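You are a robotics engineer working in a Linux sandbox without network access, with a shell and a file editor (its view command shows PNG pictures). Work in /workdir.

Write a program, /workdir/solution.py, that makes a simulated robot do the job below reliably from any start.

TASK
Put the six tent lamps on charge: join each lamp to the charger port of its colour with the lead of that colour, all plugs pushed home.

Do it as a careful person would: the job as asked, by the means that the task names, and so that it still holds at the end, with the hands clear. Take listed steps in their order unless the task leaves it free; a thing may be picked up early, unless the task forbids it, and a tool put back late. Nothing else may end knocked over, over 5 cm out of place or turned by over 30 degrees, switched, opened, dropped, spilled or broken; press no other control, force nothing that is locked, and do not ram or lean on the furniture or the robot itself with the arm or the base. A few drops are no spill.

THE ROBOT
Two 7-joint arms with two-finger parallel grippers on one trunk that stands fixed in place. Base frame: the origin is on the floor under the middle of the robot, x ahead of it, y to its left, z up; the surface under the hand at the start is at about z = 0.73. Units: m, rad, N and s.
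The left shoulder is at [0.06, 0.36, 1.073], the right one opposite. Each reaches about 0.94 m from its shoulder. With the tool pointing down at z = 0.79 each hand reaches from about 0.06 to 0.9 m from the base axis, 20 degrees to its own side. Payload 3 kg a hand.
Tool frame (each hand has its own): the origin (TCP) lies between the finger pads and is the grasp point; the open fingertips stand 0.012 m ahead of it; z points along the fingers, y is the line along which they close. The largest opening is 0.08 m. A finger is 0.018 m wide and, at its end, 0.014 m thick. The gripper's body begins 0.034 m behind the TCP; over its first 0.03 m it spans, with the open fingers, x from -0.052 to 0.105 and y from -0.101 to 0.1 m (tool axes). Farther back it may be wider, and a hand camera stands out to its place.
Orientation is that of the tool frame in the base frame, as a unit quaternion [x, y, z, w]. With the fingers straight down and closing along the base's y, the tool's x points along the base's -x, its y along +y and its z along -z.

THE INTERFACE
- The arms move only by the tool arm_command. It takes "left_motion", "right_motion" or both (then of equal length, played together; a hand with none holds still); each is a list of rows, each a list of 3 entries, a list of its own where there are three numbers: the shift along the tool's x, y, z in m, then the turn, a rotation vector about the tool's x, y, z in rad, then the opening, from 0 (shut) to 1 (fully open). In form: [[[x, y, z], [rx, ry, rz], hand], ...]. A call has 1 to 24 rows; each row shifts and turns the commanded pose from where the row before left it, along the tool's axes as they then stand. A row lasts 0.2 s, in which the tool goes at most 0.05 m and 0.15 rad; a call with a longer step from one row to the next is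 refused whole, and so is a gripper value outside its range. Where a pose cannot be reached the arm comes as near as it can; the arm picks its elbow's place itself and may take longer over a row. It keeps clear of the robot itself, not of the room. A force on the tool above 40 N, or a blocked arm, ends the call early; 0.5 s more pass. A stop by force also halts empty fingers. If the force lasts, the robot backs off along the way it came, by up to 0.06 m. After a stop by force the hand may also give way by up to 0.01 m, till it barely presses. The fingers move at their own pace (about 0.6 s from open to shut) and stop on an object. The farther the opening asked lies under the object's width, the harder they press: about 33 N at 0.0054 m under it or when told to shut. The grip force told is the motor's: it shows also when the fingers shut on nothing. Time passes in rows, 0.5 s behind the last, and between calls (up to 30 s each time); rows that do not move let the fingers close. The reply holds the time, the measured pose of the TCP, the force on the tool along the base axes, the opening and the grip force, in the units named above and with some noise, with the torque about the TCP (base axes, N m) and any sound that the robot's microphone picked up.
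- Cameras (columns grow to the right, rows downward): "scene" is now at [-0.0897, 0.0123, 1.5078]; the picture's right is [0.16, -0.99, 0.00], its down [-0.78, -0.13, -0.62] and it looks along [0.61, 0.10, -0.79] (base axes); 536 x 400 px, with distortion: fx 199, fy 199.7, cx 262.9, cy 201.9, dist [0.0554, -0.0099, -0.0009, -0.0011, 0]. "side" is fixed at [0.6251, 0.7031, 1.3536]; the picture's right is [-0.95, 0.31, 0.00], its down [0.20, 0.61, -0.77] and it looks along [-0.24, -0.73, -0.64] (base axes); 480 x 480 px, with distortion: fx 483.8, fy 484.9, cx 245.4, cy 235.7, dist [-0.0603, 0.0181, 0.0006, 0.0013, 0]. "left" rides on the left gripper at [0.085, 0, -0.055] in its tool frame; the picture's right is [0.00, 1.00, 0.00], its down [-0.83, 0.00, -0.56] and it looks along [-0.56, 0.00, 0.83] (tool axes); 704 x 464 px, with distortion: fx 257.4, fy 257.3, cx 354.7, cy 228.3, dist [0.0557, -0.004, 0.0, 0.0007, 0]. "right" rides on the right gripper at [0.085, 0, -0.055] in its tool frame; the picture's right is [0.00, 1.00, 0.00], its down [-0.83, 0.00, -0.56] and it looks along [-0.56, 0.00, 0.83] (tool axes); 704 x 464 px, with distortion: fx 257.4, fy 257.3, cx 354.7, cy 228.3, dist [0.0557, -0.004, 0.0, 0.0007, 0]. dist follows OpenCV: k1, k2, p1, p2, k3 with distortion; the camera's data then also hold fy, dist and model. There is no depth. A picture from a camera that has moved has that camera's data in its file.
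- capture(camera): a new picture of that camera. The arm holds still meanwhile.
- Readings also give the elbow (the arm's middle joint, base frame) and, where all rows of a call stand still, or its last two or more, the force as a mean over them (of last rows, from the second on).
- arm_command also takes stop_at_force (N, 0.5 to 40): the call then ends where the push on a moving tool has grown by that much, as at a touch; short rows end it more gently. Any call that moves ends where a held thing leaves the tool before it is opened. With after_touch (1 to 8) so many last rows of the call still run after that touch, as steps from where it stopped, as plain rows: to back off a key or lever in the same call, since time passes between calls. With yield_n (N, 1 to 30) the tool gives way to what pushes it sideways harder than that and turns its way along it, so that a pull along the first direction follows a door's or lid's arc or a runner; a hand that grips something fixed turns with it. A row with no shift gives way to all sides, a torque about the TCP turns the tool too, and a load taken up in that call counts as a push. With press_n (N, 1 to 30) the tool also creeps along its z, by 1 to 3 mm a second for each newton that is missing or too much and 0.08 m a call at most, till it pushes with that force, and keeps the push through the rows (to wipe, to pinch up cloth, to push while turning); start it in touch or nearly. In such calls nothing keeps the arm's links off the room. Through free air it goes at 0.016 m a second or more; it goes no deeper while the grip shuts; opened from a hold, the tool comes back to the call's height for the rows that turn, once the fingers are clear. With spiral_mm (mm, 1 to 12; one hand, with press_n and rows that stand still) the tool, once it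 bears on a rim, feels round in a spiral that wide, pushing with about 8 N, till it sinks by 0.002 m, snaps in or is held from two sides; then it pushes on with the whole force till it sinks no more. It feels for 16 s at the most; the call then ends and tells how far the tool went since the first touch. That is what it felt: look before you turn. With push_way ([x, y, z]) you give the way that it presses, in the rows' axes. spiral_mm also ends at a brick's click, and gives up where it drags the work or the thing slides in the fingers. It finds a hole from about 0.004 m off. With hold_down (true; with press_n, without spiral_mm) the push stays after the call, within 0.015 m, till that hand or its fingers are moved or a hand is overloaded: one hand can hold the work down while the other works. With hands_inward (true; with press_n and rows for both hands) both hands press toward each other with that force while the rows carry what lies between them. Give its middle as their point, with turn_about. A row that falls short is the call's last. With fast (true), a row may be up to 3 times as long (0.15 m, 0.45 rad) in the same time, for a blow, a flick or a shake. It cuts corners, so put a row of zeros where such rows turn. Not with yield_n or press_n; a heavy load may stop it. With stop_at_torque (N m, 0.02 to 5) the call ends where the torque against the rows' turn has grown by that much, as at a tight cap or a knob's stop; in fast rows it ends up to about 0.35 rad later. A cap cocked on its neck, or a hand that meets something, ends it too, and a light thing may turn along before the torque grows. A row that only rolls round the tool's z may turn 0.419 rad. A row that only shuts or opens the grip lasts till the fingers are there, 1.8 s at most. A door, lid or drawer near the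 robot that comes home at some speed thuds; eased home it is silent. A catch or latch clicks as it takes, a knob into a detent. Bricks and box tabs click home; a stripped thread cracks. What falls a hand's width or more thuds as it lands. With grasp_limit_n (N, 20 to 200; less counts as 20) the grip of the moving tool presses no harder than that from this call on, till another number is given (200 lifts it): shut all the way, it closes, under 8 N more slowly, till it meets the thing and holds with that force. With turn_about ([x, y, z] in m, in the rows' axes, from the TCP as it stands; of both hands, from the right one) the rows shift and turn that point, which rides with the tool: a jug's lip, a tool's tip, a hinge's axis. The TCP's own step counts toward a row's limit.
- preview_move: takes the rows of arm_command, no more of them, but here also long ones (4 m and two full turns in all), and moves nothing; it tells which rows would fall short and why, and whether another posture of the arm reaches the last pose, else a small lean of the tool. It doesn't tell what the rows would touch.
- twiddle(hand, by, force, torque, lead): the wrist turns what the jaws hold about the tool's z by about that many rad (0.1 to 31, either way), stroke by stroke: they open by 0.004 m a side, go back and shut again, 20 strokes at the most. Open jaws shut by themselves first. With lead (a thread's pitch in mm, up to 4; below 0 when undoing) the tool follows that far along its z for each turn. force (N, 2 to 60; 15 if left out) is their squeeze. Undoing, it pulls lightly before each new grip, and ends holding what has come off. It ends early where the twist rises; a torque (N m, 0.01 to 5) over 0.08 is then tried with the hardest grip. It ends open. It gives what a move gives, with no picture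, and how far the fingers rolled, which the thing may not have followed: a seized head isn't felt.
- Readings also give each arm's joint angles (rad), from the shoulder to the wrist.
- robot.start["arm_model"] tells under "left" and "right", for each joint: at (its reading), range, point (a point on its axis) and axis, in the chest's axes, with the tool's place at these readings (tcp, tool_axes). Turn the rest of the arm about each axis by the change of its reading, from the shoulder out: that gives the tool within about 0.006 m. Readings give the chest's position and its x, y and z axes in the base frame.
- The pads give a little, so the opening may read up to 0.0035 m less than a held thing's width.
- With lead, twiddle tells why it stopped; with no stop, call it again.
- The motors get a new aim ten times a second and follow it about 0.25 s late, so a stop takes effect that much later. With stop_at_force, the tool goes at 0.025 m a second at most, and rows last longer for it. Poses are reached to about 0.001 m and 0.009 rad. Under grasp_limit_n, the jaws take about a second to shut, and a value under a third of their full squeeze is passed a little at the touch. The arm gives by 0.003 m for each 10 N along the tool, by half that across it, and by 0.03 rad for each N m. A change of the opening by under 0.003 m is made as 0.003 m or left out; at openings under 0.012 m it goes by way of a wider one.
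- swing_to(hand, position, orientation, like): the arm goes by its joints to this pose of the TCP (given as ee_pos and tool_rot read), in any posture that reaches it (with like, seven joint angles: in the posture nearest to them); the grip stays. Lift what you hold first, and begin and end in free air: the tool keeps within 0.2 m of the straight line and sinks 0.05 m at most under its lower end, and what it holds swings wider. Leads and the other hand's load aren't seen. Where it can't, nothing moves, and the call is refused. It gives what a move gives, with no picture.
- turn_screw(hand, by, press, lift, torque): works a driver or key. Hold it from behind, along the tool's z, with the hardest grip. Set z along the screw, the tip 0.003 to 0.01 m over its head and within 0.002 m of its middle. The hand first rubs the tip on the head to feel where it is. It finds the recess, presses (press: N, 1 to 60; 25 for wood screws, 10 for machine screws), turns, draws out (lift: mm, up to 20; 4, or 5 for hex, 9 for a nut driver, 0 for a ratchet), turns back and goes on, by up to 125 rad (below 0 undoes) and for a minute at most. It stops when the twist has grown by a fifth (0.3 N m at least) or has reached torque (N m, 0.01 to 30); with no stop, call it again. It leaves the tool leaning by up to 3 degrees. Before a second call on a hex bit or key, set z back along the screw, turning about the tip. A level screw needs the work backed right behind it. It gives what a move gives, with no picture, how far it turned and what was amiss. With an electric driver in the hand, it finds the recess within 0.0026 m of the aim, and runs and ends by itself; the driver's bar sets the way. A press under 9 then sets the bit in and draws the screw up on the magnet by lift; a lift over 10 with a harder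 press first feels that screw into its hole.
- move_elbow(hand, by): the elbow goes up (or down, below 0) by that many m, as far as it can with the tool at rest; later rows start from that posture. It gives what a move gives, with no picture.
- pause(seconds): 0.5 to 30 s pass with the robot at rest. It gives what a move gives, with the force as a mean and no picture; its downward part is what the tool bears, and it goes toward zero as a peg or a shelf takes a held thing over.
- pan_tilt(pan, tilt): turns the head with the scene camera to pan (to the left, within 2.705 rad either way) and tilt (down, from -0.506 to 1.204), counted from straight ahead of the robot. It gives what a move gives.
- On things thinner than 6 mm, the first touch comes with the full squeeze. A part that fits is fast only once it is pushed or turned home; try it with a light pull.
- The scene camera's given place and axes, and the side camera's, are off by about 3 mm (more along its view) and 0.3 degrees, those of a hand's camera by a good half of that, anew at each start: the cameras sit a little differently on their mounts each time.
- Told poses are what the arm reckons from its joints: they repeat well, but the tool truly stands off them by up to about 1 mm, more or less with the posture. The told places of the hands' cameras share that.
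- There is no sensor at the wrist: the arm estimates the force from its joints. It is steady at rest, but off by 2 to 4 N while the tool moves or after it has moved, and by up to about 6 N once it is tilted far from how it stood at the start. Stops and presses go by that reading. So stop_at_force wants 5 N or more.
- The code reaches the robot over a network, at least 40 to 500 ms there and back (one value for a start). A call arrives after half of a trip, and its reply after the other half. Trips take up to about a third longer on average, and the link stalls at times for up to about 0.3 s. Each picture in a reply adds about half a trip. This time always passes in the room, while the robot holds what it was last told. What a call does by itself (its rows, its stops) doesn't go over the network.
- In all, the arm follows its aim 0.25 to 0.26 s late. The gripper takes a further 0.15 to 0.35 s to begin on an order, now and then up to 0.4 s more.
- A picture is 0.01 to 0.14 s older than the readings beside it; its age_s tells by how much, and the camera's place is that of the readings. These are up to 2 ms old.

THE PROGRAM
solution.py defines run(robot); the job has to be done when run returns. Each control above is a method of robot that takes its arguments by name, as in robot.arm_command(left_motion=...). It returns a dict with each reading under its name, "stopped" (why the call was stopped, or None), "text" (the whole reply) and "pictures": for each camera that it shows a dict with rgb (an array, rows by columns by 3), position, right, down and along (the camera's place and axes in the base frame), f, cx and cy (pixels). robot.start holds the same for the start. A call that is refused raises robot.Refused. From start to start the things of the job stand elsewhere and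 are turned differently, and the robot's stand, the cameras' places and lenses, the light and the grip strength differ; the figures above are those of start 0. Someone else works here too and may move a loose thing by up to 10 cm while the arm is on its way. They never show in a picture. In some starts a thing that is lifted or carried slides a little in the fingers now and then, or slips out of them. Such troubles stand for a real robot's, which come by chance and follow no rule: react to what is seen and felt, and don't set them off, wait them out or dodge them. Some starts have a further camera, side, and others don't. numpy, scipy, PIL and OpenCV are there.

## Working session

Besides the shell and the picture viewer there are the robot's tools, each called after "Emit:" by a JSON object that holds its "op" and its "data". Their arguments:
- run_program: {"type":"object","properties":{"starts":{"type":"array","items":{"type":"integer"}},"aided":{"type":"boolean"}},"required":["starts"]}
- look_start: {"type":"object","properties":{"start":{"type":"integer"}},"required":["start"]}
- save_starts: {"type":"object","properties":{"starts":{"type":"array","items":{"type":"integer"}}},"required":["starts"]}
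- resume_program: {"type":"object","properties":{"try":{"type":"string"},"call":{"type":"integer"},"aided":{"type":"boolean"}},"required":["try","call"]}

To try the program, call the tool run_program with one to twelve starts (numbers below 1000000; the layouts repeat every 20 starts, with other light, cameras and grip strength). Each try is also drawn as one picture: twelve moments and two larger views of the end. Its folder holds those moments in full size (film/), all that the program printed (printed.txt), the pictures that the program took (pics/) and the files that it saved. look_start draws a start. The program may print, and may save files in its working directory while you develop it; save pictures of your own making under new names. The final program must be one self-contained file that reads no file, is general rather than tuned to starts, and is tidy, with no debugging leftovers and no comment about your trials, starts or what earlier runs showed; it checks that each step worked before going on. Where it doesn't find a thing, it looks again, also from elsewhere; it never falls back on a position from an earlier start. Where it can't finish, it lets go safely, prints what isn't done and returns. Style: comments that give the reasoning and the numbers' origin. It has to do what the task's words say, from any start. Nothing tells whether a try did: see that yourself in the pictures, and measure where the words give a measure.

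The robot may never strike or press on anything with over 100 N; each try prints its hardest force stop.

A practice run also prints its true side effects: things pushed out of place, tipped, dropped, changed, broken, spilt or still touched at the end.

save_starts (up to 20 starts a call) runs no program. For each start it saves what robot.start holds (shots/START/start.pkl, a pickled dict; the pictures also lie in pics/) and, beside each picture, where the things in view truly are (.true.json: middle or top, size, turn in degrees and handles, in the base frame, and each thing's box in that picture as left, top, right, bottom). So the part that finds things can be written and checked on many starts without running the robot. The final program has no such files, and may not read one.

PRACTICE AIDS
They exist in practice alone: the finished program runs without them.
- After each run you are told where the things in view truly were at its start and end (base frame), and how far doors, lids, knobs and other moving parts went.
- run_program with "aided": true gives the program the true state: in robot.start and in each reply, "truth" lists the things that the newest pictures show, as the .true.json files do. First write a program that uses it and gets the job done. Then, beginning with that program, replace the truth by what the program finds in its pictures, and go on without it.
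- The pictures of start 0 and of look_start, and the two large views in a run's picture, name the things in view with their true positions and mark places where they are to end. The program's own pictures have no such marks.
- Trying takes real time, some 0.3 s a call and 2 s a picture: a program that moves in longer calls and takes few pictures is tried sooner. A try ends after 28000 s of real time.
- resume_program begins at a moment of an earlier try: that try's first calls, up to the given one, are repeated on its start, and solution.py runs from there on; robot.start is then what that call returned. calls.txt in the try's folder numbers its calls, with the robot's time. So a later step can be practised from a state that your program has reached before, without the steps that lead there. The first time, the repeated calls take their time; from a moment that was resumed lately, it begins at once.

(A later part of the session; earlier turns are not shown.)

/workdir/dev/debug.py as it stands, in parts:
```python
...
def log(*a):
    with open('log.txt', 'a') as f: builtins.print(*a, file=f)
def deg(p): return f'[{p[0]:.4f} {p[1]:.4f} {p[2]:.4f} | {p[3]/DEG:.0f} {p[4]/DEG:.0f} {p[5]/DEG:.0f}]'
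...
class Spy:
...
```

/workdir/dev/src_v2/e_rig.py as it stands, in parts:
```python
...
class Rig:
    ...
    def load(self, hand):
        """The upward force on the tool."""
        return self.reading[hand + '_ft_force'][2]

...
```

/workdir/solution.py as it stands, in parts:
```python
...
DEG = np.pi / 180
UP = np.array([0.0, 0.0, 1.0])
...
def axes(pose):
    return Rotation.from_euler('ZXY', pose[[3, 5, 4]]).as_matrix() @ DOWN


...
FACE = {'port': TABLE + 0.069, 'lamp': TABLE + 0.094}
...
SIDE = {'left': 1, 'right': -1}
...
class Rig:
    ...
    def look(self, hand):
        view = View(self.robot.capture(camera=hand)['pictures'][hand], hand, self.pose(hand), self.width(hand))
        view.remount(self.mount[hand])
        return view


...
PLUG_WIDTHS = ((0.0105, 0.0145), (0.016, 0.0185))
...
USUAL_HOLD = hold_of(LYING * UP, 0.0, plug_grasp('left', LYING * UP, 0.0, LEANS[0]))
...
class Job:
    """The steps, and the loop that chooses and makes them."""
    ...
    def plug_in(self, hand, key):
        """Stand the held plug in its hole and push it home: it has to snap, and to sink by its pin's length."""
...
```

View /workdir/dev/a.png

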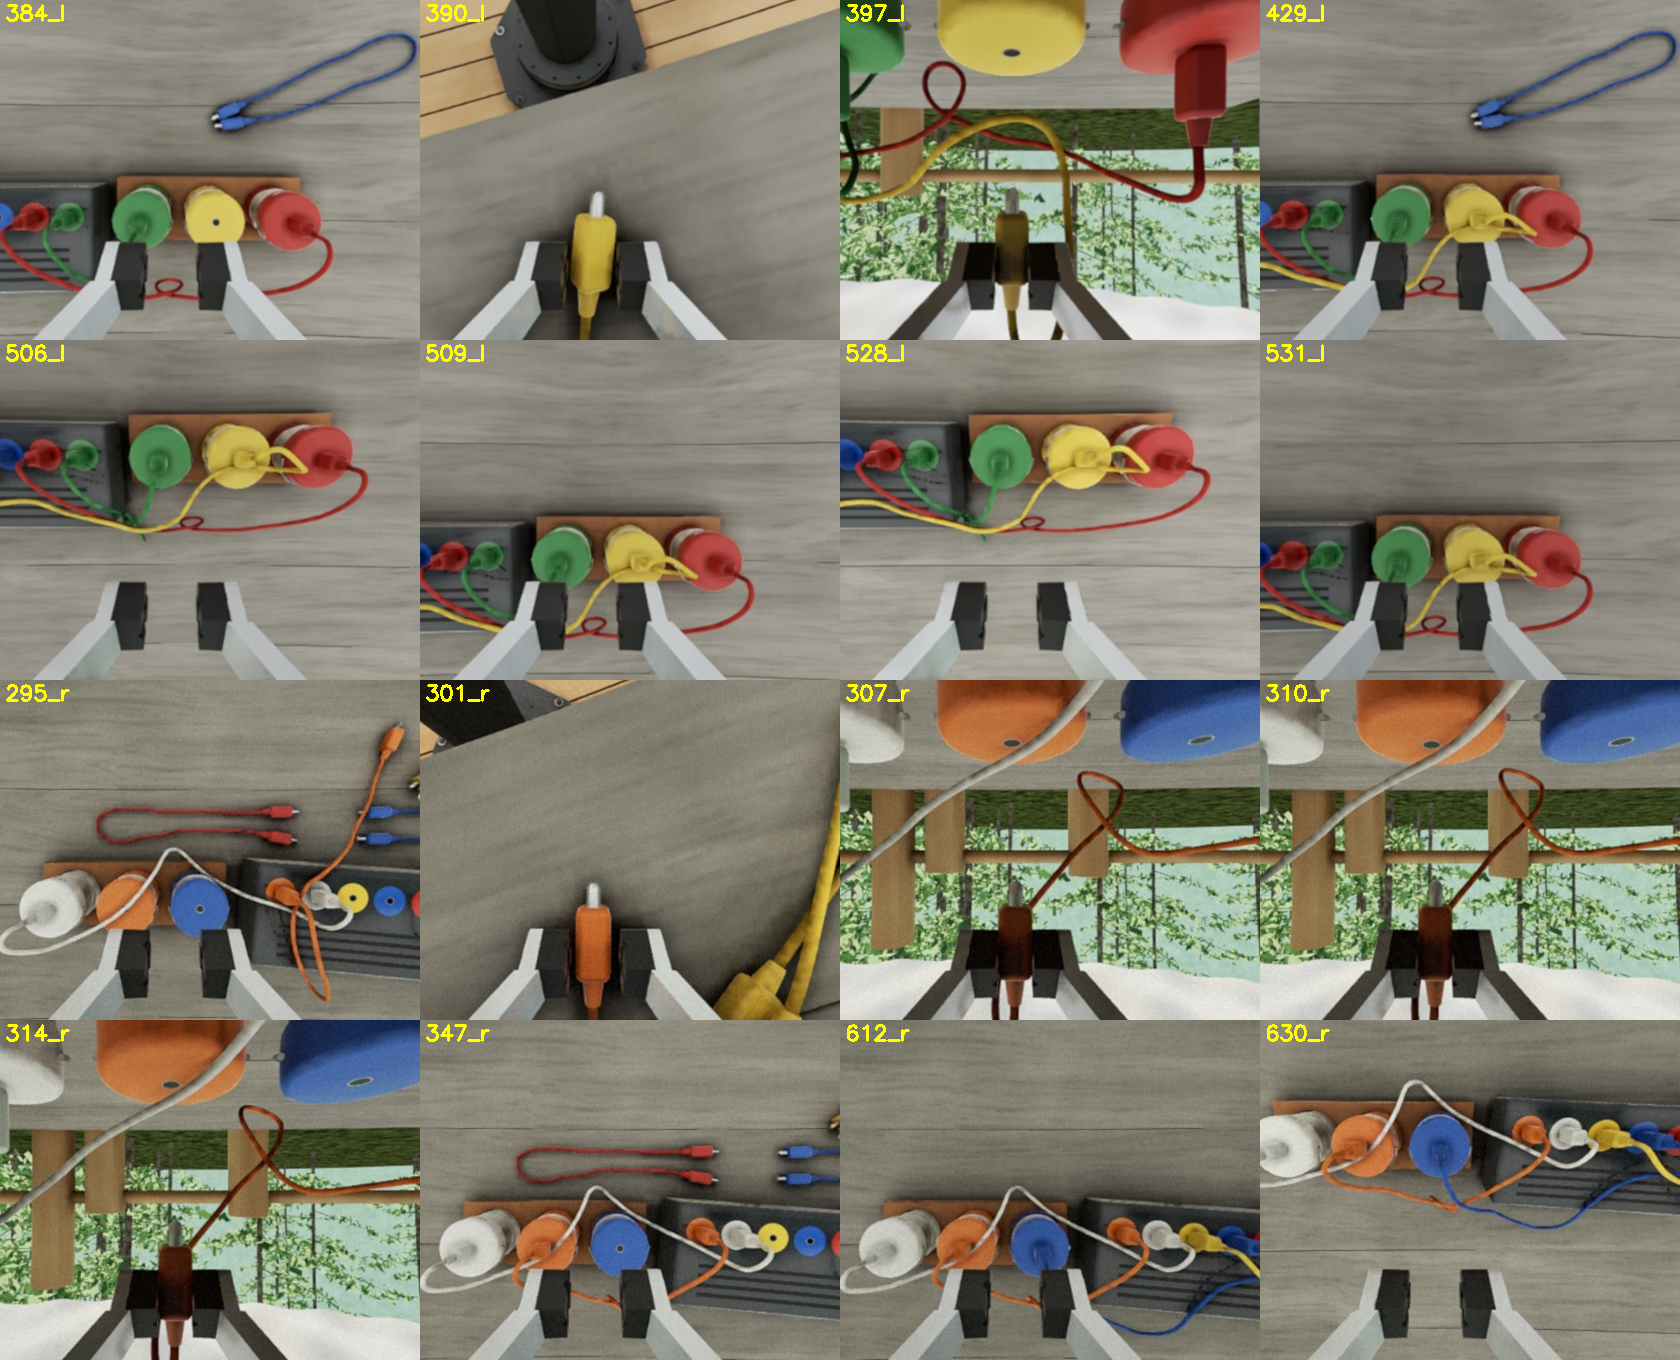

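```bash
cd /workdir; cat dev/build.sh; cat > dev/res_plug.py <<'E'

# ==== resume at a sighting over a hole
def run(robot):
    import pickle
    base = pickle.load(open(sorted(__import__('glob').glob('/workdir/shots/*/start.pkl'))[0], 'rb')) if False else None
    start = robot.start
    start.setdefault('chest position', [0, 0, 1.073])
    start.setdefault('arm_model', {h: {'point': [None, [0.06, 0.36 * s, 0]]} for h, s in SIDE.items()})
    job = Job(Spy(robot)); rig, scene = job.rig, job.scene
    hand = min(SIDE, key=lambda h: rig.aim[h][2])
    key, hole = {'left': (('lamp', 'yellow'), [0.630, 0.340]), 'right': (('lamp', 'orange'), [0.580, -0.190])}[hand]
    scene.holes[key] = np.array([*hole, FACE['lamp']])
    pose = rig.aim[hand]
    job.hold = Record(tip=(scene.holes[key] + 0.055 * UP - pose[:3]) @ axes(pose) * [1, 0, 1], lean=round(pose[4] / DEG / 5) * 5 * DEG + 90 * DEG)
    log('hold', job.hold, USUAL_HOLD, deg(pose))
    rig.opening[hand] = 0; job.holding = PLUG_WIDTHS
    push = Job.push
    def pushed(self, h, rest):
        rig.look(h); r = push(self, h, rest); rig.look(h); return r
    Job.push = pushed
    try: job.plug_in(hand, key)
    except Setback as e: log('SETBACK', e)
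    rig.look(hand)
    log('loose', job.loose)
E
cat src/[a-y]_*.py dev/debug.py dev/res_plug.py > solution.py; python3 -c "import solution"
```

```text
cd /workdir; cat src/[a-y]_*.py dev/debug.py > solution.py; for l in "$@"; do echo "$l" >> solution.py; done; python3 -m py_compile solution.py && rm -rf __pycache__
```

Emit:
{"op": "resume_program", "data": {"try": "030_start119", "call": 351}}

```text
start 119: the program ran to its end; ended at 696 s after 12 calls; force stops 1, the hardest at 40 N; side effects: none; picture: runs/031_start119/film.png
truly, at the start (base frame, m): red lead middle [0.561, -0.09, 0.733]; red plug middle [0.543, 0.043, 0.736], turned -115.0 degrees; red plug middle [0.577, 0.044, 0.736], turned 91.0 degrees; yellow lead middle [0.454, 0.302, 0.733]; yellow plug middle [0.397, 0.187, 0.736], turned 163.0 degrees; yellow plug middle [0.427, 0.166, 0.736], turned 159.0 degrees; green lead middle [0.479, -0.178, 0.734]; green plug middle [0.396, -0.072, 0.736], turned -56.0 degrees; green plug middle [0.424, -0.057, 0.737], turned -61.0 degrees; blue lead middle [0.528, 0.29, 0.733]; blue plug middle [0.528, 0.156, 0.736], turned 6.0 degrees; blue plug middle [0.563, 0.16, 0.736], turned 42.0 degrees; orange lead middle [0.451, -0.083, 0.733]; orange plug middle [0.463, 0.049, 0.736], turned -114.0 degrees; orange plug middle [0.496, 0.044, 0.736], turned 77.0 degrees; white lead middle [0.487, 0.294, 0.736]
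truly, at the end (base frame, m): red lead middle [0.675, 0.293, 0.846]; red plug middle [0.63, 0.154, 0.814], turned 1.0 degrees; red plug middle [0.63, 0.412, 0.838], turned -179.0 degrees; yellow lead middle [0.65, 0.253, 0.854]; yellow plug middle [0.628, 0.34, 0.84], turned -89.0 degrees; yellow plug middle [0.63, 0.082, 0.814], turned 180.0 degrees; green lead middle [0.69, 0.232, 0.815]; green plug middle [0.63, 0.19, 0.814], turned 1.0 degrees; green plug middle [0.63, 0.268, 0.838], turned -180.0 degrees; blue lead middle [0.47, 0.494, 0.733]; blue plug middle [0.509, 0.368, 0.736], turned -95.0 degrees; blue plug middle [0.524, 0.373, 0.736], turned 103.0 degrees; orange lead middle [0.699, -0.062, 0.815]; orange plug middle [0.63, 0.01, 0.814], turned 0.0 degrees; orange plug middle [0.63, -0.14, 0.838], turned 180.0 degrees; white lead middle [0.693, -0.084, 0.822]
```

Emit:
{"op": "resume_program", "data": {"try": "030_start130", "call": 273}}

```text
start 130: the program ran to its end; ended at 543 s after 32 calls; force stops 0; side effects: none; picture: runs/032_start130/film.png
truly, at the start (base frame, m): red lead middle [0.496, -0.142, 0.733]; red plug middle [0.479, -0.009, 0.736], turned -111.0 degrees; red plug middle [0.513, -0.009, 0.736], turned -64.0 degrees; yellow lead middle [0.3, 0.304, 0.732]; yellow plug middle [0.336, 0.176, 0.736], turned 103.0 degrees; yellow plug middle [0.366, 0.187, 0.736], turned -76.0 degrees; green lead middle [0.354, -0.161, 0.733]; green plug middle [0.333, -0.028, 0.736], turned 83.0 degrees; green plug middle [0.367, -0.027, 0.736], turned 111.0 degrees; blue lead middle [0.496, 0.242, 0.733]; blue plug middle [0.479, 0.109, 0.736], turned -93.0 degrees; blue plug middle [0.513, 0.109, 0.736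], turned -80.0 degrees; orange lead middle [0.435, -0.099, 0.733]; orange plug middle [0.414, 0.034, 0.736], turned 99.0 degrees; orange plug middle [0.448, 0.035, 0.736], turned 137.0 degrees; white lead middle [0.348, 0.226, 0.734]
truly, at the end (base frame, m): red lead middle [0.493, -0.141, 0.733]; red plug middle [0.479, -0.009, 0.736], turned 144.0 degrees; red plug middle [0.512, -0.009, 0.736], turned -153.0 degrees; yellow lead middle [0.355, 0.259, 0.735]; yellow plug middle [0.449, 0.16, 0.749], turned 57.0 degrees; yellow plug middle [0.438, 0.164, 0.736], turned 40.0 degrees; green lead middle [0.628, 0.182, 0.813]; green plug middle [0.581, 0.148, 0.814], turned 0.0 degrees; green plug middle [0.58, 0.218, 0.838], turned -179.0 degrees; blue lead middle [0.496, 0.242, 0.733]; blue plug middle [0.48, 0.109, 0.736], turned 148.0 degrees; blue plug middle [0.513, 0.109, 0.736], turned -75.0 degrees; orange lead middle [0.623, -0.122, 0.821]; orange plug middle [0.569, -0.032, 0.814], turned 0.0 degrees; orange plug middle [0.578, -0.191, 0.838], turned 178.0 degrees; white lead middle [0.571, -0.134, 0.824]
```

```bash
cd /workdir; ls runs | tail -8; echo; cat runs/031_start119/log.txt | cut -c1-260; echo ------; cat runs/032_start130/log.txt | cut -c1-260
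```

```text
030_start118
030_start119
030_start122
030_start128
030_start130
030_start146
031_start119
032_start130

hold namespace(tip=array([ 0.0194, -0.    ,  0.0257]), lean=0.6108652381980153) namespace(tip=array([ 0.0138, -0.    ,  0.0272]), lean=np.float64(0.7853981633974483)) [0.6201 0.3402 0.9096 | 0 -55 0]
   #1 t=686/1079 l [0.6095 0.3397 0.8639 | -0 -55 -0] e[-0.6 -0.3 -0.7] F[0.0, 0.1, -0.5] w0.0122 q[-1.4  1.2  1.3  2.4 -2.7  0.8  1.7]  
   #2 t=688/1084 l [0.6099 0.3405 0.8563 | 0 -55 0] e[-0.2  0.5 13.7] F[-1.0, -0.5, -0.1] w0.0122 q[-1.4  1.2  1.2  2.4 -2.7  0.8  1.7] {'stop_at_force': 8} ["stopped in row 7 (left hand): the force on the tool changed by as much as was asked; the commanded po
   #3 t=690/1091 l [0.6209 0.3397 0.8534 | 0 -55 0] e[ 0.8 -0.3  2.1] F[2.1, 1.2, 5.3] w0.0122 q[-1.4  1.2  1.2  2.4 -2.7  0.8  1.7]  
feel_for_hole ('lamp', 'yellow') face 1.7 peck [0. 0.] sank 2.9
   look left 4
   #5 t=691/1094 l [0.6210 0.3394 0.8512 | 0 -56 0] e[ 0.9 -0.6  2.9] F[2.1, 1.5, 8.9] w0.0122 q[-1.4  1.2  1.2  2.4 -2.7  0.8  1.7]  
   #6 t=692/1096 l [0.6208 0.3396 0.8495 | 0 -56 0] e[ 0.7 -0.4  4.2] F[1.8, 0.7, 11.6] w0.0122 q[-1.4  1.2  1.2  2.4 -2.8  0.8  1.7]  
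   #7 t=693/1098 l [0.6202 0.3398 0.8470 | 0 -56 0] e[ 0.1 -0.2  4.7] F[-1.1, 2.2, 14.3] w0.0122 q[-1.4  1.2  1.2  2.4 -2.8  0.8  1.7]  ['heard: snap']
   #8 t=694/1099 l [0.6202 0.3398 0.8470 | 0 -56 0] e[0. 0. 0.] F[-2.0, 1.4, 1.2] w0.0122 q[-1.4  1.2  1.2  2.4 -2.8  0.8  1.7]  
push True depth 9.3
   look left 9
   #10 t=695/1102 l [0.6203 0.3397 0.8461 | 0 -55 -0] e[ 0.1 -0.1 -0.9] F[-0.9, 0.9, -1.3] w0.0223 q[-1.4  1.2  1.2  2.4 -2.8  0.8  1.7]  
   #11 t=696/1103 l [0.5706 0.3392 0.8665 | 0 -55 0] e[ 0.4 -0.6 -0.5] F[2.5, 1.3, -2.1] w0.0223 q[-1.6  1.2  1.3  2.6 -2.8  0.8  1.7]  
   look left 12
loose set()
------
hold namespace(tip=array([ 0.0178, -0.    ,  0.0238]), lean=0.6108652381980153) namespace(tip=array([ 0.0138, -0.    ,  0.0272]), lean=np.float64(0.7853981633974483)) [0.5706 -0.1890 0.9072 | -0 -55 0]
   #1 t=517/850 r [0.5617 -0.1895 0.8629 | -0 -55 0] e[1.  0.5 0.7] F[3.3, 1.0, 0.6] w0.0123 q[-1.1  1.1  1.3  2.6 -2.6  1.1  1.9]  
   #2 t=519/855 r [0.5615 -0.1896 0.8537 | 0 -56 0] e[ 0.8  0.4 13.5] F[2.7, -0.1, 1.5] w0.0123 q[-1.1  1.1  1.3  2.6 -2.6  1.1  1.9] {'stop_at_force': 8} ["stopped in row 8 (right hand): the force on the tool changed by as much as was asked; the commanded pos
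   #3 t=521/861 r [0.5708 -0.1906 0.8505 | 0 -55 0] e[ 0.1 -0.6  1.8] F[4.3, 1.0, 7.7] w0.0123 q[-1.1  1.1  1.3  2.5 -2.6  1.1  1.9]  
feel_for_hole ('lamp', 'orange') face 1.5 peck [0. 0.] sank 3.2
   look right 4
   #5 t=522/864 r [0.5706 -0.1904 0.8491 | 0 -55 0] e[-0.1 -0.4  3.4] F[3.7, -0.3, 13.1] w0.0123 q[-1.1  1.1  1.3  2.5 -2.6  1.1  1.9]  
   #6 t=523/866 r [0.5706 -0.1904 0.8465 | 0 -55 0] e[-0.1 -0.4  3.8] F[3.2, -0.2, 15.9] w0.0123 q[-1.1  1.1  1.3  2.5 -2.6  1.1  1.9]  
   #7 t=524/869 r [0.5706 -0.1902 0.8456 | 0 -55 0] e[-0.1 -0.2  5.9] F[3.0, -1.8, 21.0] w0.0123 q[-1.1  1.1  1.3  2.5 -2.7  1.1  1.9]  ['heard: snap']
   #8 t=525/870 r [0.5705 -0.1903 0.8457 | -0 -55 -0] e[-0.1 -0.1  0.1] F[3.3, 0.5, 4.3] w0.0123 q[-1.1  1.1  1.3  2.5 -2.6  1.1  1.9]  
push True depth 8.0
   look right 9
   #10 t=526/874 r [0.5696 -0.1905 0.8447 | -0 -55 -0] e[-1.  -0.3 -0.9] F[2.0, 0.3, 1.1] w0.0222 q[-1.1  1.1  1.3  2.5 -2.7  1.1  1.9]  
   #11 t=527/877 r [0.5698 -0.1899 0.8471 | 0 -45 0] e[-0.7  0.1 -0.9] F[1.1, 1.1, 1.1] w0.0222 q[-1.1  1.1  1.3  2.5 -2.4  1.   1.8]  
   #12 t=528/879 r [0.5699 -0.1902 0.8472 | 0 -45 0] e[-0.6 -0.2 -0.8] F[1.5, 0.4, 1.3] w0.0123 q[-1.1  1.1  1.3  2.5 -2.4  1.   1.8]  
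grip_standing ('lamp', 'orange')
   look right 13
   #14 t=529/883 r [0.5697 -0.1907 0.8470 | -0 -45 -0] e[-0.8 -0.7  2. ] F[1.4, -1.5, 9.3] w0.0123 q[-1.1  1.1  1.3  2.5 -2.4  1.   1.8]  
   #15 t=530/885 r [0.5696 -0.1907 0.8469 | -0 -45 -0] e[-0.9 -0.7  4.9] F[1.9, -1.2, 15.0] w0.0123 q[-1.1  1.1  1.3  2.5 -2.4  1.   1.8]  
   #16 t=531/887 r [0.5696 -0.1904 0.8458 | 0 -45 -0] e[-0.9 -0.4  6.8] F[1.5, -2.3, 22.8] w0.0123 q[-1.1  1.1  1.3  2.5 -2.4  1.   1.8]  
   #17 t=532/889 r [0.5695 -0.1901 0.8456 | 0 -45 -0] e[-1.  -0.   9.6] F[1.6, -3.6, 29.3] w0.0122 q[-1.1  1.1  1.3  2.5 -2.4  1.1  1.8]  
   #18 t=533/891 r [0.5692 -0.1902 0.8459 | -0 -45 -0] e[-0.3 -0.1  0.3] F[3.4, 0.6, 3.9] w0.0122 q[-1.1  1.1  1.3  2.5 -2.4  1.   1.8]  
push False depth 7.8
   look right 19
   #20 t=534/896 r [0.5693 -0.1901 0.8448 | 0 -45 -0] e[-0.2  0.  -0.8] F[1.7, 0.7, 0.8] w0.0222 q[-1.1  1.1  1.3  2.5 -2.4  1.   1.8]  
   #21 t=535/897 r [0.5703 -0.1899 0.8475 | 0 -45 -0] e[-0.2  0.1 -0.5] F[2.4, 0.8, 1.1] w0.0222 q[-1.1  1.1  1.3  2.5 -2.4  1.   1.8]  
   #22 t=536/899 r [0.5703 -0.1901 0.8475 | -0 -45 -0] e[-0.2 -0.1 -0.5] F[2.5, 0.6, 1.5] w0.0123 q[-1.1  1.1  1.3  2.5 -2.4  1.   1.8]  
grip_standing ('lamp', 'orange')
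   look right 23
   #24 t=537/903 r [0.5701 -0.1904 0.8472 | -0 -45 -0] e[-0.4 -0.4  2.2] F[2.2, -1.1, 9.0] w0.0123 q[-1.1  1.1  1.3  2.5 -2.4  1.   1.8]  
   #25 t=538/904 r [0.5699 -0.1905 0.8471 | 0 -45 -0] e[-0.6 -0.5  5.1] F[2.4, -1.0, 14.4] w0.0123 q[-1.1  1.1  1.3  2.5 -2.4  1.   1.8]  
   #26 t=539/906 r [0.5698 -0.1903 0.8467 | -0 -45 -0] e[-0.7 -0.3  7.7] F[2.0, -1.5, 22.8] w0.0123 q[-1.1  1.1  1.3  2.5 -2.4  1.   1.8]  
   #27 t=540/908 r [0.5697 -0.1901 0.8466 | 0 -46 -0] e[-0.8 -0.1 10.6] F[1.6, -3.0, 30.5] w0.0122 q[-1.1  1.1  1.3  2.5 -2.4  1.1  1.8]  
   #28 t=540/910 r [0.5694 -0.1902 0.8468 | 0 -45 -0] e[-0.3 -0.1  0.2] F[4.4, 0.9, 3.7] w0.0122 q[-1.1  1.1  1.3  2.5 -2.4  1.1  1.8]  
push False depth 6.9
   look right 29
   #30 t=542/915 r [0.5692 -0.1902 0.8460 | 0 -45 -0] e[-0.5 -0.1 -0.6] F[2.3, 1.1, 1.1] w0.0222 q[-1.1  1.1  1.3  2.5 -2.4  1.1  1.8]  
   #31 t=543/916 r [0.5193 -0.1907 0.8669 | -0 -45 -0] e[-0.4 -0.6  0.3] F[2.5, 0.8, 1.3] w0.0222 q[-1.2  1.1  1.4  2.6 -2.4  1.1  1.8]  
   look right 32
loose {('lamp', 'orange')}
```

```bash
cd /workdir; cat src/i_job.py
```

```text
# -------------------------------------------------------------------------------------------------------------- doing

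OVER_ALL = TABLE + 0.24     # the TCP is clear of the cables that arch over the lamps
AT_LATCH = 0.005            # how far a pin goes in before the latch resists
# Where the pin tries for its hole, which catches it from 2 mm off. The jaws centre the plug along y, so the doubt is
# mostly along x.
PECKS = 0.003 * np.array([(0, 0, 0), (1, 0, 0), (-1, 0, 0), (2, 0, 0), (-2, 0, 0), (0, 1, 0), (0, -1, 0),
                          (1, 1, 0), (1, -1, 0), (-1, -1, 0), (-1, 1, 0), (3, 0, 0)])
ROUNDS = 3 * len(HOLES)     # for each plug: a step to prepare, one to connect and one to spare


class Job:
    """The steps, and the loop that chooses and makes them."""

    def __init__(self, robot):
        self.rig = Rig(robot)
        self.scene = Scene(self.rig)
        self.planner = Planner(self.rig, self.scene)
        self.holding = None         # the widths that the working hand may read while it holds something
        self.hold = USUAL_HOLD      # how the held plug sits in it
        self.to_press = set()       # the keys of plugs that are to be pushed once more
        self.loose = set()          # the keys of plugs that stand in their holes but have not snapped home

    # ---- taking hold

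    def approach(self, hand, pose, opening):
        """Come down to a pose from above, while the other hand makes room."""
        rig, other = self.rig, OTHER[hand]
        rig.opening[hand] = opening
        above = rig.in_reach(hand, shifted(pose, (OVER_ALL - pose[2]) * UP))
        must(rig.move_both({other: [parked(other)], hand: [above, pose]}), 'the hand could not get there')

    def feel_to(self, hand, grasp):
        """Go the last of the way to a grasp at 10 mm a second. A touch within 5 mm of it is the table."""
        rig = self.rig
        if not rig.move(hand, grasp, step=0.002, stop_at_force=TOUCH):
            must(np.linalg.norm((rig.pose(hand) - grasp)[:3]) < 0.005, 'something is under the fingers')
            rig.move_by(hand, 0.0005 * UP)        # so that the fingers don't scrape as they close

    def feel_down(self, hand, grasp, distance=0.02):
        """Begin to feel from higher than a plug is thick."""
        must(self.rig.move(hand, backed_off(grasp, distance)), 'the hand could not get down')
        self.feel_to(hand, grasp)

    def close(self, hand, widths):
        """Close, and check by the width what the jaws have."""
        width = self.rig.grip(hand, 0)
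        must(any(low < width < high for low, high in widths), 'the jaws closed on the wrong width')
        self.holding = widths

    def pick_plug(self, option):
        """Take a lying plug. It is looked at from close by, and again between the fingers, because someone may have
        moved it and because the hand can shift it by its cable on the way there."""
        rig, scene, hand, plug = self.rig, self.scene, option.hand, option.plug

        def grasp(ahead=0.0):
            pose = plug_grasp(hand, plug.point + ahead * heading(plug.yaw), plug.yaw, option.lean)
            pose[3] = rig.aim[hand][3] + wrapped(pose[3] - rig.aim[hand][3])
            return pose

        self.approach(hand, backed_off(plug_grasp(hand, plug.point, plug.yaw, option.lean), 0.065), PLUG_OPENING)
        plug = scene.same_plug(hand, plug, 0.012)       # farther off, the room round it has to be judged anew
        must(plug, 'the plug is not where it was')
        self.feel_down(hand, grasp(option.run_up))
        if option.run_up:
            self.feel_to(hand, shifted(grasp(), 0.0005 * UP))
        for _ in range(2):
            before, now = plug, scene.same_plug(hand, plug, 0.03 if option.run_up else 0.02)
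            # In the fingers' shadow a poor fit misleads, but by no more than 4 mm.
            if now and (now.quality > 0.82 or np.linalg.norm(now.point - plug.point) > 0.005):
                plug = now
            if np.linalg.norm(plug.point - before.point) < 0.0025:      # within the room that the fingertips have
                break
            if option.run_up:
                self.feel_to(hand, shifted(grasp(), 0.0005 * UP))
            else:
                rig.move_by(hand, 0.004 * UP)
                self.feel_down(hand, grasp(), 0.005)
        self.close(hand, PLUG_WIDTHS)
        self.hold = hold_of(plug.point, plug.yaw, rig.pose(hand))

    # ---- carrying

    def carry(self, hand, *way, smooth=False, step=0.045):
        """Move with something in the jaws, and check that it is still there."""
        rig = self.rig
        way = [rig.in_reach(hand, pose) for pose in way]
        done = rig.glide(hand, *way) if smooth else rig.move(hand, *way, step=step)
        must(rig.width(hand) > self.holding[0][0], 'the lead slipped out')
        must(done, 'the hand was held up')

    def lift(self, hand, height, **options):
        self.carry(hand, shifted(self.rig.aim[hand], height * UP), **options)

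    def lift_out(self, option, table):
        """Lift the held plug till the whole lead hangs free."""
        hand, middle, lie = option.hand, self.scene.middle, table.lie(option.key[1])
        self.lift(hand, 0.1)        # the palm is then over the lamps and free to turn
        if lie.covered:
            # Lifted on the spot, it would stand the other lead on end, to topple over the table's edge.
            top = pose_at(self.planner.way_out(option, lie).point - HANG)
            self.carry(hand, pose_at([*top[:2], OVER_ALL]), step=0.02)
        else:
            # Straight up from the other plug, so as not to drag the other leads, but well clear of edge and row.
            ahead = np.clip(option.partner[0], middle[0] - 0.21, middle[0] - 0.12)
            top = pose_at([ahead, option.partner[1], TABLE + 0.03] - HANG)
        self.carry(hand, top, smooth=True)

    def lay_out(self, hand, key, table):
        """Lay the plug that hangs from the hand on a clear spot, and go on to the port. Gives the pose in which the
        lead hung over that spot."""
        port, spot = self.scene.holes[key], self.planner.free_spot(table, key[1], hand)
        self.planner.spots[key[1]].append(spot)
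        touch = pose_at([*spot.point[:2], TABLE] - HANG)
        hanging = shifted(touch, 0.03 * UP)
        self.carry(hand, hanging, smooth=True)
        # The plug lands slowly on its pin. Going down and halfway to the port then lays it with its pin outward.
        self.carry(hand, shifted(touch, -0.01 * UP), step=0.004)
        self.carry(hand, shifted(touch, (port - spot.point) * [0.5, 0.4, 0] - 0.15 * UP), step=0.02)
        self.rig.swing_out_elbow(hand)
        self.carry(hand, upright(self.hold, port + [-0.02, 0.05 * spot.side, 0.075]), step=0.03)
        return hanging

    def to_port(self, option, table):
        """Plug the held end into its port. Where the cable has come to lie across the port, lay it another way."""
        hand, key = option.hand, option.key
        self.lift_out(option, table)
        for tries_left in (2, 1, 0):
            hanging = self.lay_out(hand, key, table)
            if self.sight_hole(hand, key) or not tries_left:
                break
            self.lift(hand, 0.1)
            self.carry(hand, hanging, smooth=True)
        self.plug_in(hand, key)

    def to_lamp(self, hand, key):
        """Take the second plug over the row, so that the slack falls behind it, clear of the open holes. The way
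        stays within 0.35 m of the port, so the cable is never taut."""
        port, lamp, start = self.scene.holes[mate(key)], self.scene.holes[key], self.rig.aim[hand]
        self.carry(hand, shifted(start, 0.1 * UP), pose_at([port[0] - 0.12, (start[1] + port[1]) / 2, TABLE + 0.34]))
        self.rig.swing_out_elbow(hand)
        between = 0.6 * port + 0.4 * lamp
        way = [between + 0.29 * UP, between + [0.11, 0, 0.24]]
        for _ in range(3):      # coming from behind once more draws a cable off the hole
            way += [lamp + [0.1, 0, 0.11], lamp + 0.09 * UP]
            self.carry(hand, *(upright(self.hold, place) for place in way), step=0.03)
            if self.sight_hole(hand, key):
                break
            way, lamp = way[-1:], self.scene.holes[key]
        self.plug_in(hand, key)

    def put_down(self, hand, colour, table):
        """Lower the held plug onto a clear spot, lying as it was taken."""
        rig, spot = self.rig, self.planner.free_spot(table, colour, hand)
        pose = shifted(plug_grasp(hand, spot.point, spot.yaw, self.hold.lean), 0.003 * UP)
        rig.rise(hand, OVER_ALL)
        rig.move(hand, shifted(pose, 0.2 * UP), shifted(pose, 0.015 * UP))
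        rig.move(hand, pose, step=0.004, stop_at_force=TOUCH)

    def drop_cable(self, hand, colour):
        """Let go of a cable just over the table. It can stay hanging on top of a pad, so the jaws open wide and the
        hand looks at itself: drawn on the table's plane, a cable so near the camera is thicker than a plug, and covers
        more than twice the 900 mm2 of the lead's two plugs."""
        rig, low = self.rig, self.rig.aim[hand]
        self.holding = None
        rig.grip(hand, FULL_OPENING)
        for along in SIDE[hand] * np.array([-0.16, 0.16, -0.16]):
            rig.move(hand, shifted(low, 0.1 * UP), rig.in_reach(hand, pose_at(low[:3] + 0.22 * UP, 0, 45 * DEG)))
            table = self.scene.table_map([rig.look(hand)])
            if table.lumps(table.layers[colour]).sum() * table.plan.cell ** 2 < 0.002:
                return
            low = shifted(low, [0, along, 0])     # brought straight down, the lead could topple over the edge
            rig.move(hand, rig.in_reach(hand, low), step=0.02)

    # ---- plugging in

    def sight_hole(self, hand, key):
        """Hover over the hole, high enough to see it past the pin, and tell whether it is there and bare: a cable
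        across it would be caught under the plug. If it has been moved, follow it."""
        holes = self.scene.holes
        for _ in range(3):
            self.carry(hand, upright(self.hold, holes[key] + 0.055 * UP), step=0.03)
            view = self.rig.look(hand)
            pixel = find_holes(view, self.scene.grey[hand]).get(key)
            if pixel is None:
                break
            # So flat a view fixes y to 1 mm, as the survey does, but x only to 10 mm.
            off = view.on_plane(pixel, FACE[key[0]]) - holes[key]
            if abs(off[0]) < 0.014 and abs(off[1]) < 0.004:
                holes[key] = holes[key] + off * [0, 0.5, 0]
                return True
            holes[key] = holes[key] + off
        return False

    def feel_for_hole(self, hand, key):
        """Get the pin into the hole; gives the height of the hand with the tip level with the face.

        A lamp stands loose in its rack and would rock along with a pin that rubs over it, so the pin only dabs. A
        touch 10 mm beside the hole tells where the face is, even if the plug has slid in the fingers."""
        rig, level = self.rig, upright(self.hold, self.scene.holes[key])
        beside = shifted(level, [-0.01, 0, 0])
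        self.carry(hand, shifted(beside, 0.01 * UP), step=0.02)
        rig.move(hand, shifted(beside, -0.012 * UP), step=0.002, stop_at_force=TOUCH)
        must(rig.reading['stopped'], f'the {key[0]} was not felt')
        must(abs(rig.pose(hand)[2] - level[2]) < 0.007, 'the plug sits wrongly in the fingers')
        level[2] = rig.pose(hand)[2]
        for offset in PECKS:
            # Asked 5 mm down, the pin goes 3 mm into the hole, or stays on the face with 12 N. The poses are doubled
            # so that the arm, which follows a row late, doesn't cut the corners.
            lifted, above = rig.aim[hand].copy(), shifted(level, offset + 0.003 * UP)
            lifted[2] = above[2]
            dab = lifted, lifted, above, above, shifted(above, -0.008 * UP)
            must(rig.move(hand, *dab, step=0.004), 'the hand was held up')
            if rig.pose(hand)[2] < level[2] - 0.0017:
                return level[2]
        raise Setback('the pin did not find the hole')

    def push(self, hand, rest):
        """Push down till the latch snaps, and once more to seat the plug; tells whether it snapped. Each 3 mm of aim
        add 6 N, so the push ends at 32 N at the most, which is enough for any push fit.

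        A side force jams the pin, so the hand gives way by the arm's own 0.15 mm a newton to what passes the 3 N by
        which the reading may be off. The force counts from the reading at rest."""
        rig, since = self.rig, len(self.rig.sounds)
        for _ in range(8):
            force = rig.force(hand) - rest
            shift = 0.00015 * (force - force.clip(-3, 3)) * [1, 1, 0] - 0.003 * UP
            if force[2] > (14 if rig.heard('snap', since) else 26) or not rig.move_by(hand, shift):
                break
        rig.move(hand, rig.pose(hand))      # take the force off
        return rig.heard('snap', since)

    def reach_standing(self, hand, key):
        """Bring the open hand in front of a plug that stands in its hole."""
        rig, grasp = self.rig, upright(USUAL_HOLD, self.scene.holes[key] - PIN * UP)
        self.approach(hand, pose_at(grasp[:3] + [-0.12, 0, 0.2]), STANDING_OPENING)
        rig.swing_out_elbow(hand)
        must(rig.move(hand, shifted(grasp, BACK_OUT + 0.01 * UP), shifted(grasp, 0.4 * BACK_OUT)),
             'the hand could not get there')

    def grip_standing(self, hand, key, depth):
        """Close on a plug that stands so deep in its hole; gives the force reading before that."""
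        rig, self.hold = self.rig, USUAL_HOLD
        must(rig.move(hand, upright(self.hold, self.scene.holes[key] - depth * UP), step=0.01), 'the hand was held up')
        rest = rig.force(hand)
        try:
            self.close(hand, PLUG_WIDTHS)
        finally:
            if rig.width(hand) < PLUG_WIDTHS[0][0]:       # there is no plug after all
                self.scene.filled.discard(key)
        return rest

    def let_go(self, hand):
        self.holding = None
        self.rig.grip(hand, STANDING_OPENING)

    def pull_out(self, hand, key):
        """Draw the held plug out of a port. Its pop is no sign that another plug came loose."""
        since = len(self.rig.sounds)
        self.scene.filled.remove(key)
        self.lift(hand, 0.025, step=0.005)
        del self.rig.sounds[since:]

    def leave_standing(self, hand):
        self.let_go(hand)
        self.rig.move_by(hand, BACK_OUT)

    def plug_in(self, hand, key):
        """Stand the held plug in its hole and push it home: it has to snap, and to sink by its pin's length."""
        rig = self.rig
        rest = rig.force(hand)
        face = self.feel_for_hole(hand, key)
        for keys in (self.scene.filled, self.loose, self.to_press):
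            keys.add(key)
        home = self.push(hand, rest) and rig.pose(hand)[2] < face - PIN + 0.001
        for _ in range(2):
            if not home:
                # The plug is askew, or the fingertips have met the face. Let go, it stands straight in the hole and
                # can be taken anew; lifted, it would take a lamp along.
                self.let_go(hand)
                home = self.push(hand, self.grip_standing(hand, key, AT_LATCH))
        if home:
            self.loose.remove(key)
            self.to_press.remove(key)
        elif key[0] == 'port':
            self.pull_out(hand, key)
            raise Setback('the plug did not go home')
        self.leave_standing(hand)

    # ---- the steps

    def connect(self, option, table):
        self.pick_plug(option)
        if mate(option.key) in self.scene.filled:
            self.to_lamp(option.hand, option.key)
        else:
            self.to_port(option, table)

    def lay_again(self, option, table):
        """The free plug can't be taken: pull the other one out of its port and lay the lead anew."""
        self.reach_standing(option.hand, option.key)
        self.grip_standing(option.hand, option.key, PIN)
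        self.pull_out(option.hand, option.key)
        self.to_port(option, table)

    def rake(self, option, table):
        """No plug can be taken where it lies: push one into the open with the shut fingertips. The hand leans away
        from the row as it comes down, then straightens, which lifts its camera over what lies ahead."""
        rig, hand, way = self.rig, option.hand, heading(option.way)

        def at(distance, height, pitch=AWAY):
            return tips_at(hand, option.at + distance * way + height * UP, option.way + np.pi, pitch)

        self.approach(hand, at(-RAKE_GAP, 0.07), 0)
        start = shifted(at(-RAKE_GAP, 0), self.scene.cable_shift(hand, option.key[1], option.at))
        # The tips must neither scrape nor pass over the middle of the cable, 2 mm up. The arm's pose is too unsure
        # for that, so the height comes from a touch on the table: a slow one, as both are hard.
        self.feel_down(hand, shifted(start, 0.002 * UP))
        rig.move(hand, shifted(start, -0.002 * UP), step=0.0004, stop_at_force=TOUCH)
        height = rig.pose(hand)[2] - start[2] + 0.0008
        must(height < 0.0035, 'something is under the fingers')
        rig.move(hand, shifted(start, height * UP))
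        stroke = at(0.01, height), at(0.04, height, -8 * DEG), at(option.far, height, -8 * DEG)
        pushed = rig.move(hand, *stroke, step=0.005, stop_at_force=1.5 * TOUCH)
        back = shifted(rig.aim[hand], -0.003 * way)       # off the cable, which would ride up with the fingers
        rig.move(hand, back, shifted(back, 0.06 * UP), step=0.015)
        must(pushed, 'the rake was held up')
        self.planner.tried.append(option)     # in case the next map shows the lead where it was

    def move_lead(self, option, table):
        """No plug can be taken where it lies: lift the lead by its cable and lay it out in the open. Its lower plug
        lands slowly. The hand then goes sideways by less than it goes down, so that nothing is dragged."""
        hand, colour, length = option.hand, option.key[1], option.length
        first, last = self.planner.free_line(table, colour, hand, 0.7 * length)
        self.approach(hand, shifted(option.grasp, 0.07 * UP), CABLE_OPENING)
        self.feel_down(hand, shifted(option.grasp, self.scene.cable_shift(hand, colour, option.at)))
        self.close(hand, CABLE_WIDTHS)
        touch = pose_at(first + (length + PIN_TIP + RELIEF + 0.003) * UP)
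        self.lift(hand, 0.12)
        self.carry(hand, shifted(touch, 0.04 * UP), smooth=True)
        self.carry(hand, shifted(touch, -0.02 * UP), step=0.006)
        self.carry(hand, pose_at(last + 0.026 * UP), step=0.025)      # the fingertips stop a plug's thickness up
        self.drop_cable(hand, colour)

    def press_again(self, option, table):
        """Push on a plug that may not be home. It is taken halfway between the latch and home, which suits both."""
        hand, key = option.hand, option.key
        self.to_press.remove(key)
        self.reach_standing(hand, key)
        if self.push(hand, self.grip_standing(hand, key, (AT_LATCH + PIN) / 2)):
            self.loose.discard(key)
        self.leave_standing(hand)

    # ---- the whole job

    def withdraw(self, hand, colour, table):
        """End a step, however it went: nothing in the jaws, both arms up and in their first posture."""
        rig, middle = self.rig, self.scene.middle
        if self.holding == PLUG_WIDTHS and rig.width(hand) > PLUG_WIDTHS[0][0]:
            self.put_down(hand, colour, table)
        self.holding = None
        if rig.opening[hand] == 0:
            rig.grip(hand, CABLE_OPENING)
        rig.rise(hand, OVER_ALL + 0.05)       # a swing may sink by so much
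        rig.opening[hand] = PLUG_OPENING
        for each in (hand, OTHER[hand]):      # on the way to the next look, and two palms' widths apart
            rig.settle(each, pose_at([middle[0] - 0.12, middle[1] + 0.22 * SIDE[each], OVER_ALL + 0.06], 0, 15 * DEG))

    def choose(self, views):
        """The next step and the map it was chosen on. If none is good, look from nearer the table's edge too, and
        then from farther to the sides."""
        scene = self.scene
        for elsewhere in (((-0.15, 0), 0.14), ((-0.1, 0), 0.36), None):
            scene.review_holes(views[-2:])
            table = scene.table_map(views)
            option = self.planner.next_step(table)
            if not elsewhere or len(scene.filled) == len(HOLES) or option and option.cost < POOR:
                break
            views = views + scene.look_down(*elsewhere)
        if option is None and self.to_press & scene.filled:
            key = min(self.to_press & scene.filled)
            hand = min(SIDE, key=lambda hand: self.planner.hole_strain(hand, key))
            option = Record(step='press_again', hand=hand, key=key, at=scene.holes[key])
        return option, table

    def work(self):
        scene = self.scene
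        views = scene.find_row()
        for _ in range(ROUNDS):
            option, table = self.choose(views)
            if option is None:
                return
            since, failed = len(self.rig.sounds), False
            try:
                getattr(self, option.step)(option, table)
            except Setback as setback:
                print(f'{option.key[1]} lead: {setback}')
                self.planner.tried.append(option)
                failed = True
            finally:
                self.withdraw(option.hand, option.key[1], table)
            if failed or len(scene.filled) == len(HOLES):     # has a hole been moved, or is one open after all?
                scene.review_holes(scene.look_at_row())
            if self.rig.heard('pop', since):                  # the sound of a plug that leaves its latch
                self.to_press |= scene.filled
            views = scene.look_down()

    def undone(self):
        for kind, colour in HOLES:
            if (kind, colour) not in self.scene.filled:
                yield f'no plug in the {colour} {kind}'
            elif (kind, colour) in self.loose:
                yield f'the plug in the {colour} {kind} has not snapped home'


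def run(robot):
    job = Job(robot)
    try:
        job.work()
    except Exception as error:      # whatever ends the work, the hands are cleared and the state is told
        print(f'Stopped: {error}')
    job.rig.move_both({hand: [parked(hand)] for hand in SIDE})
    print('\n'.join(f'Not done: {what}.' for what in job.undone()) or 'All six lamps are on charge.')
```

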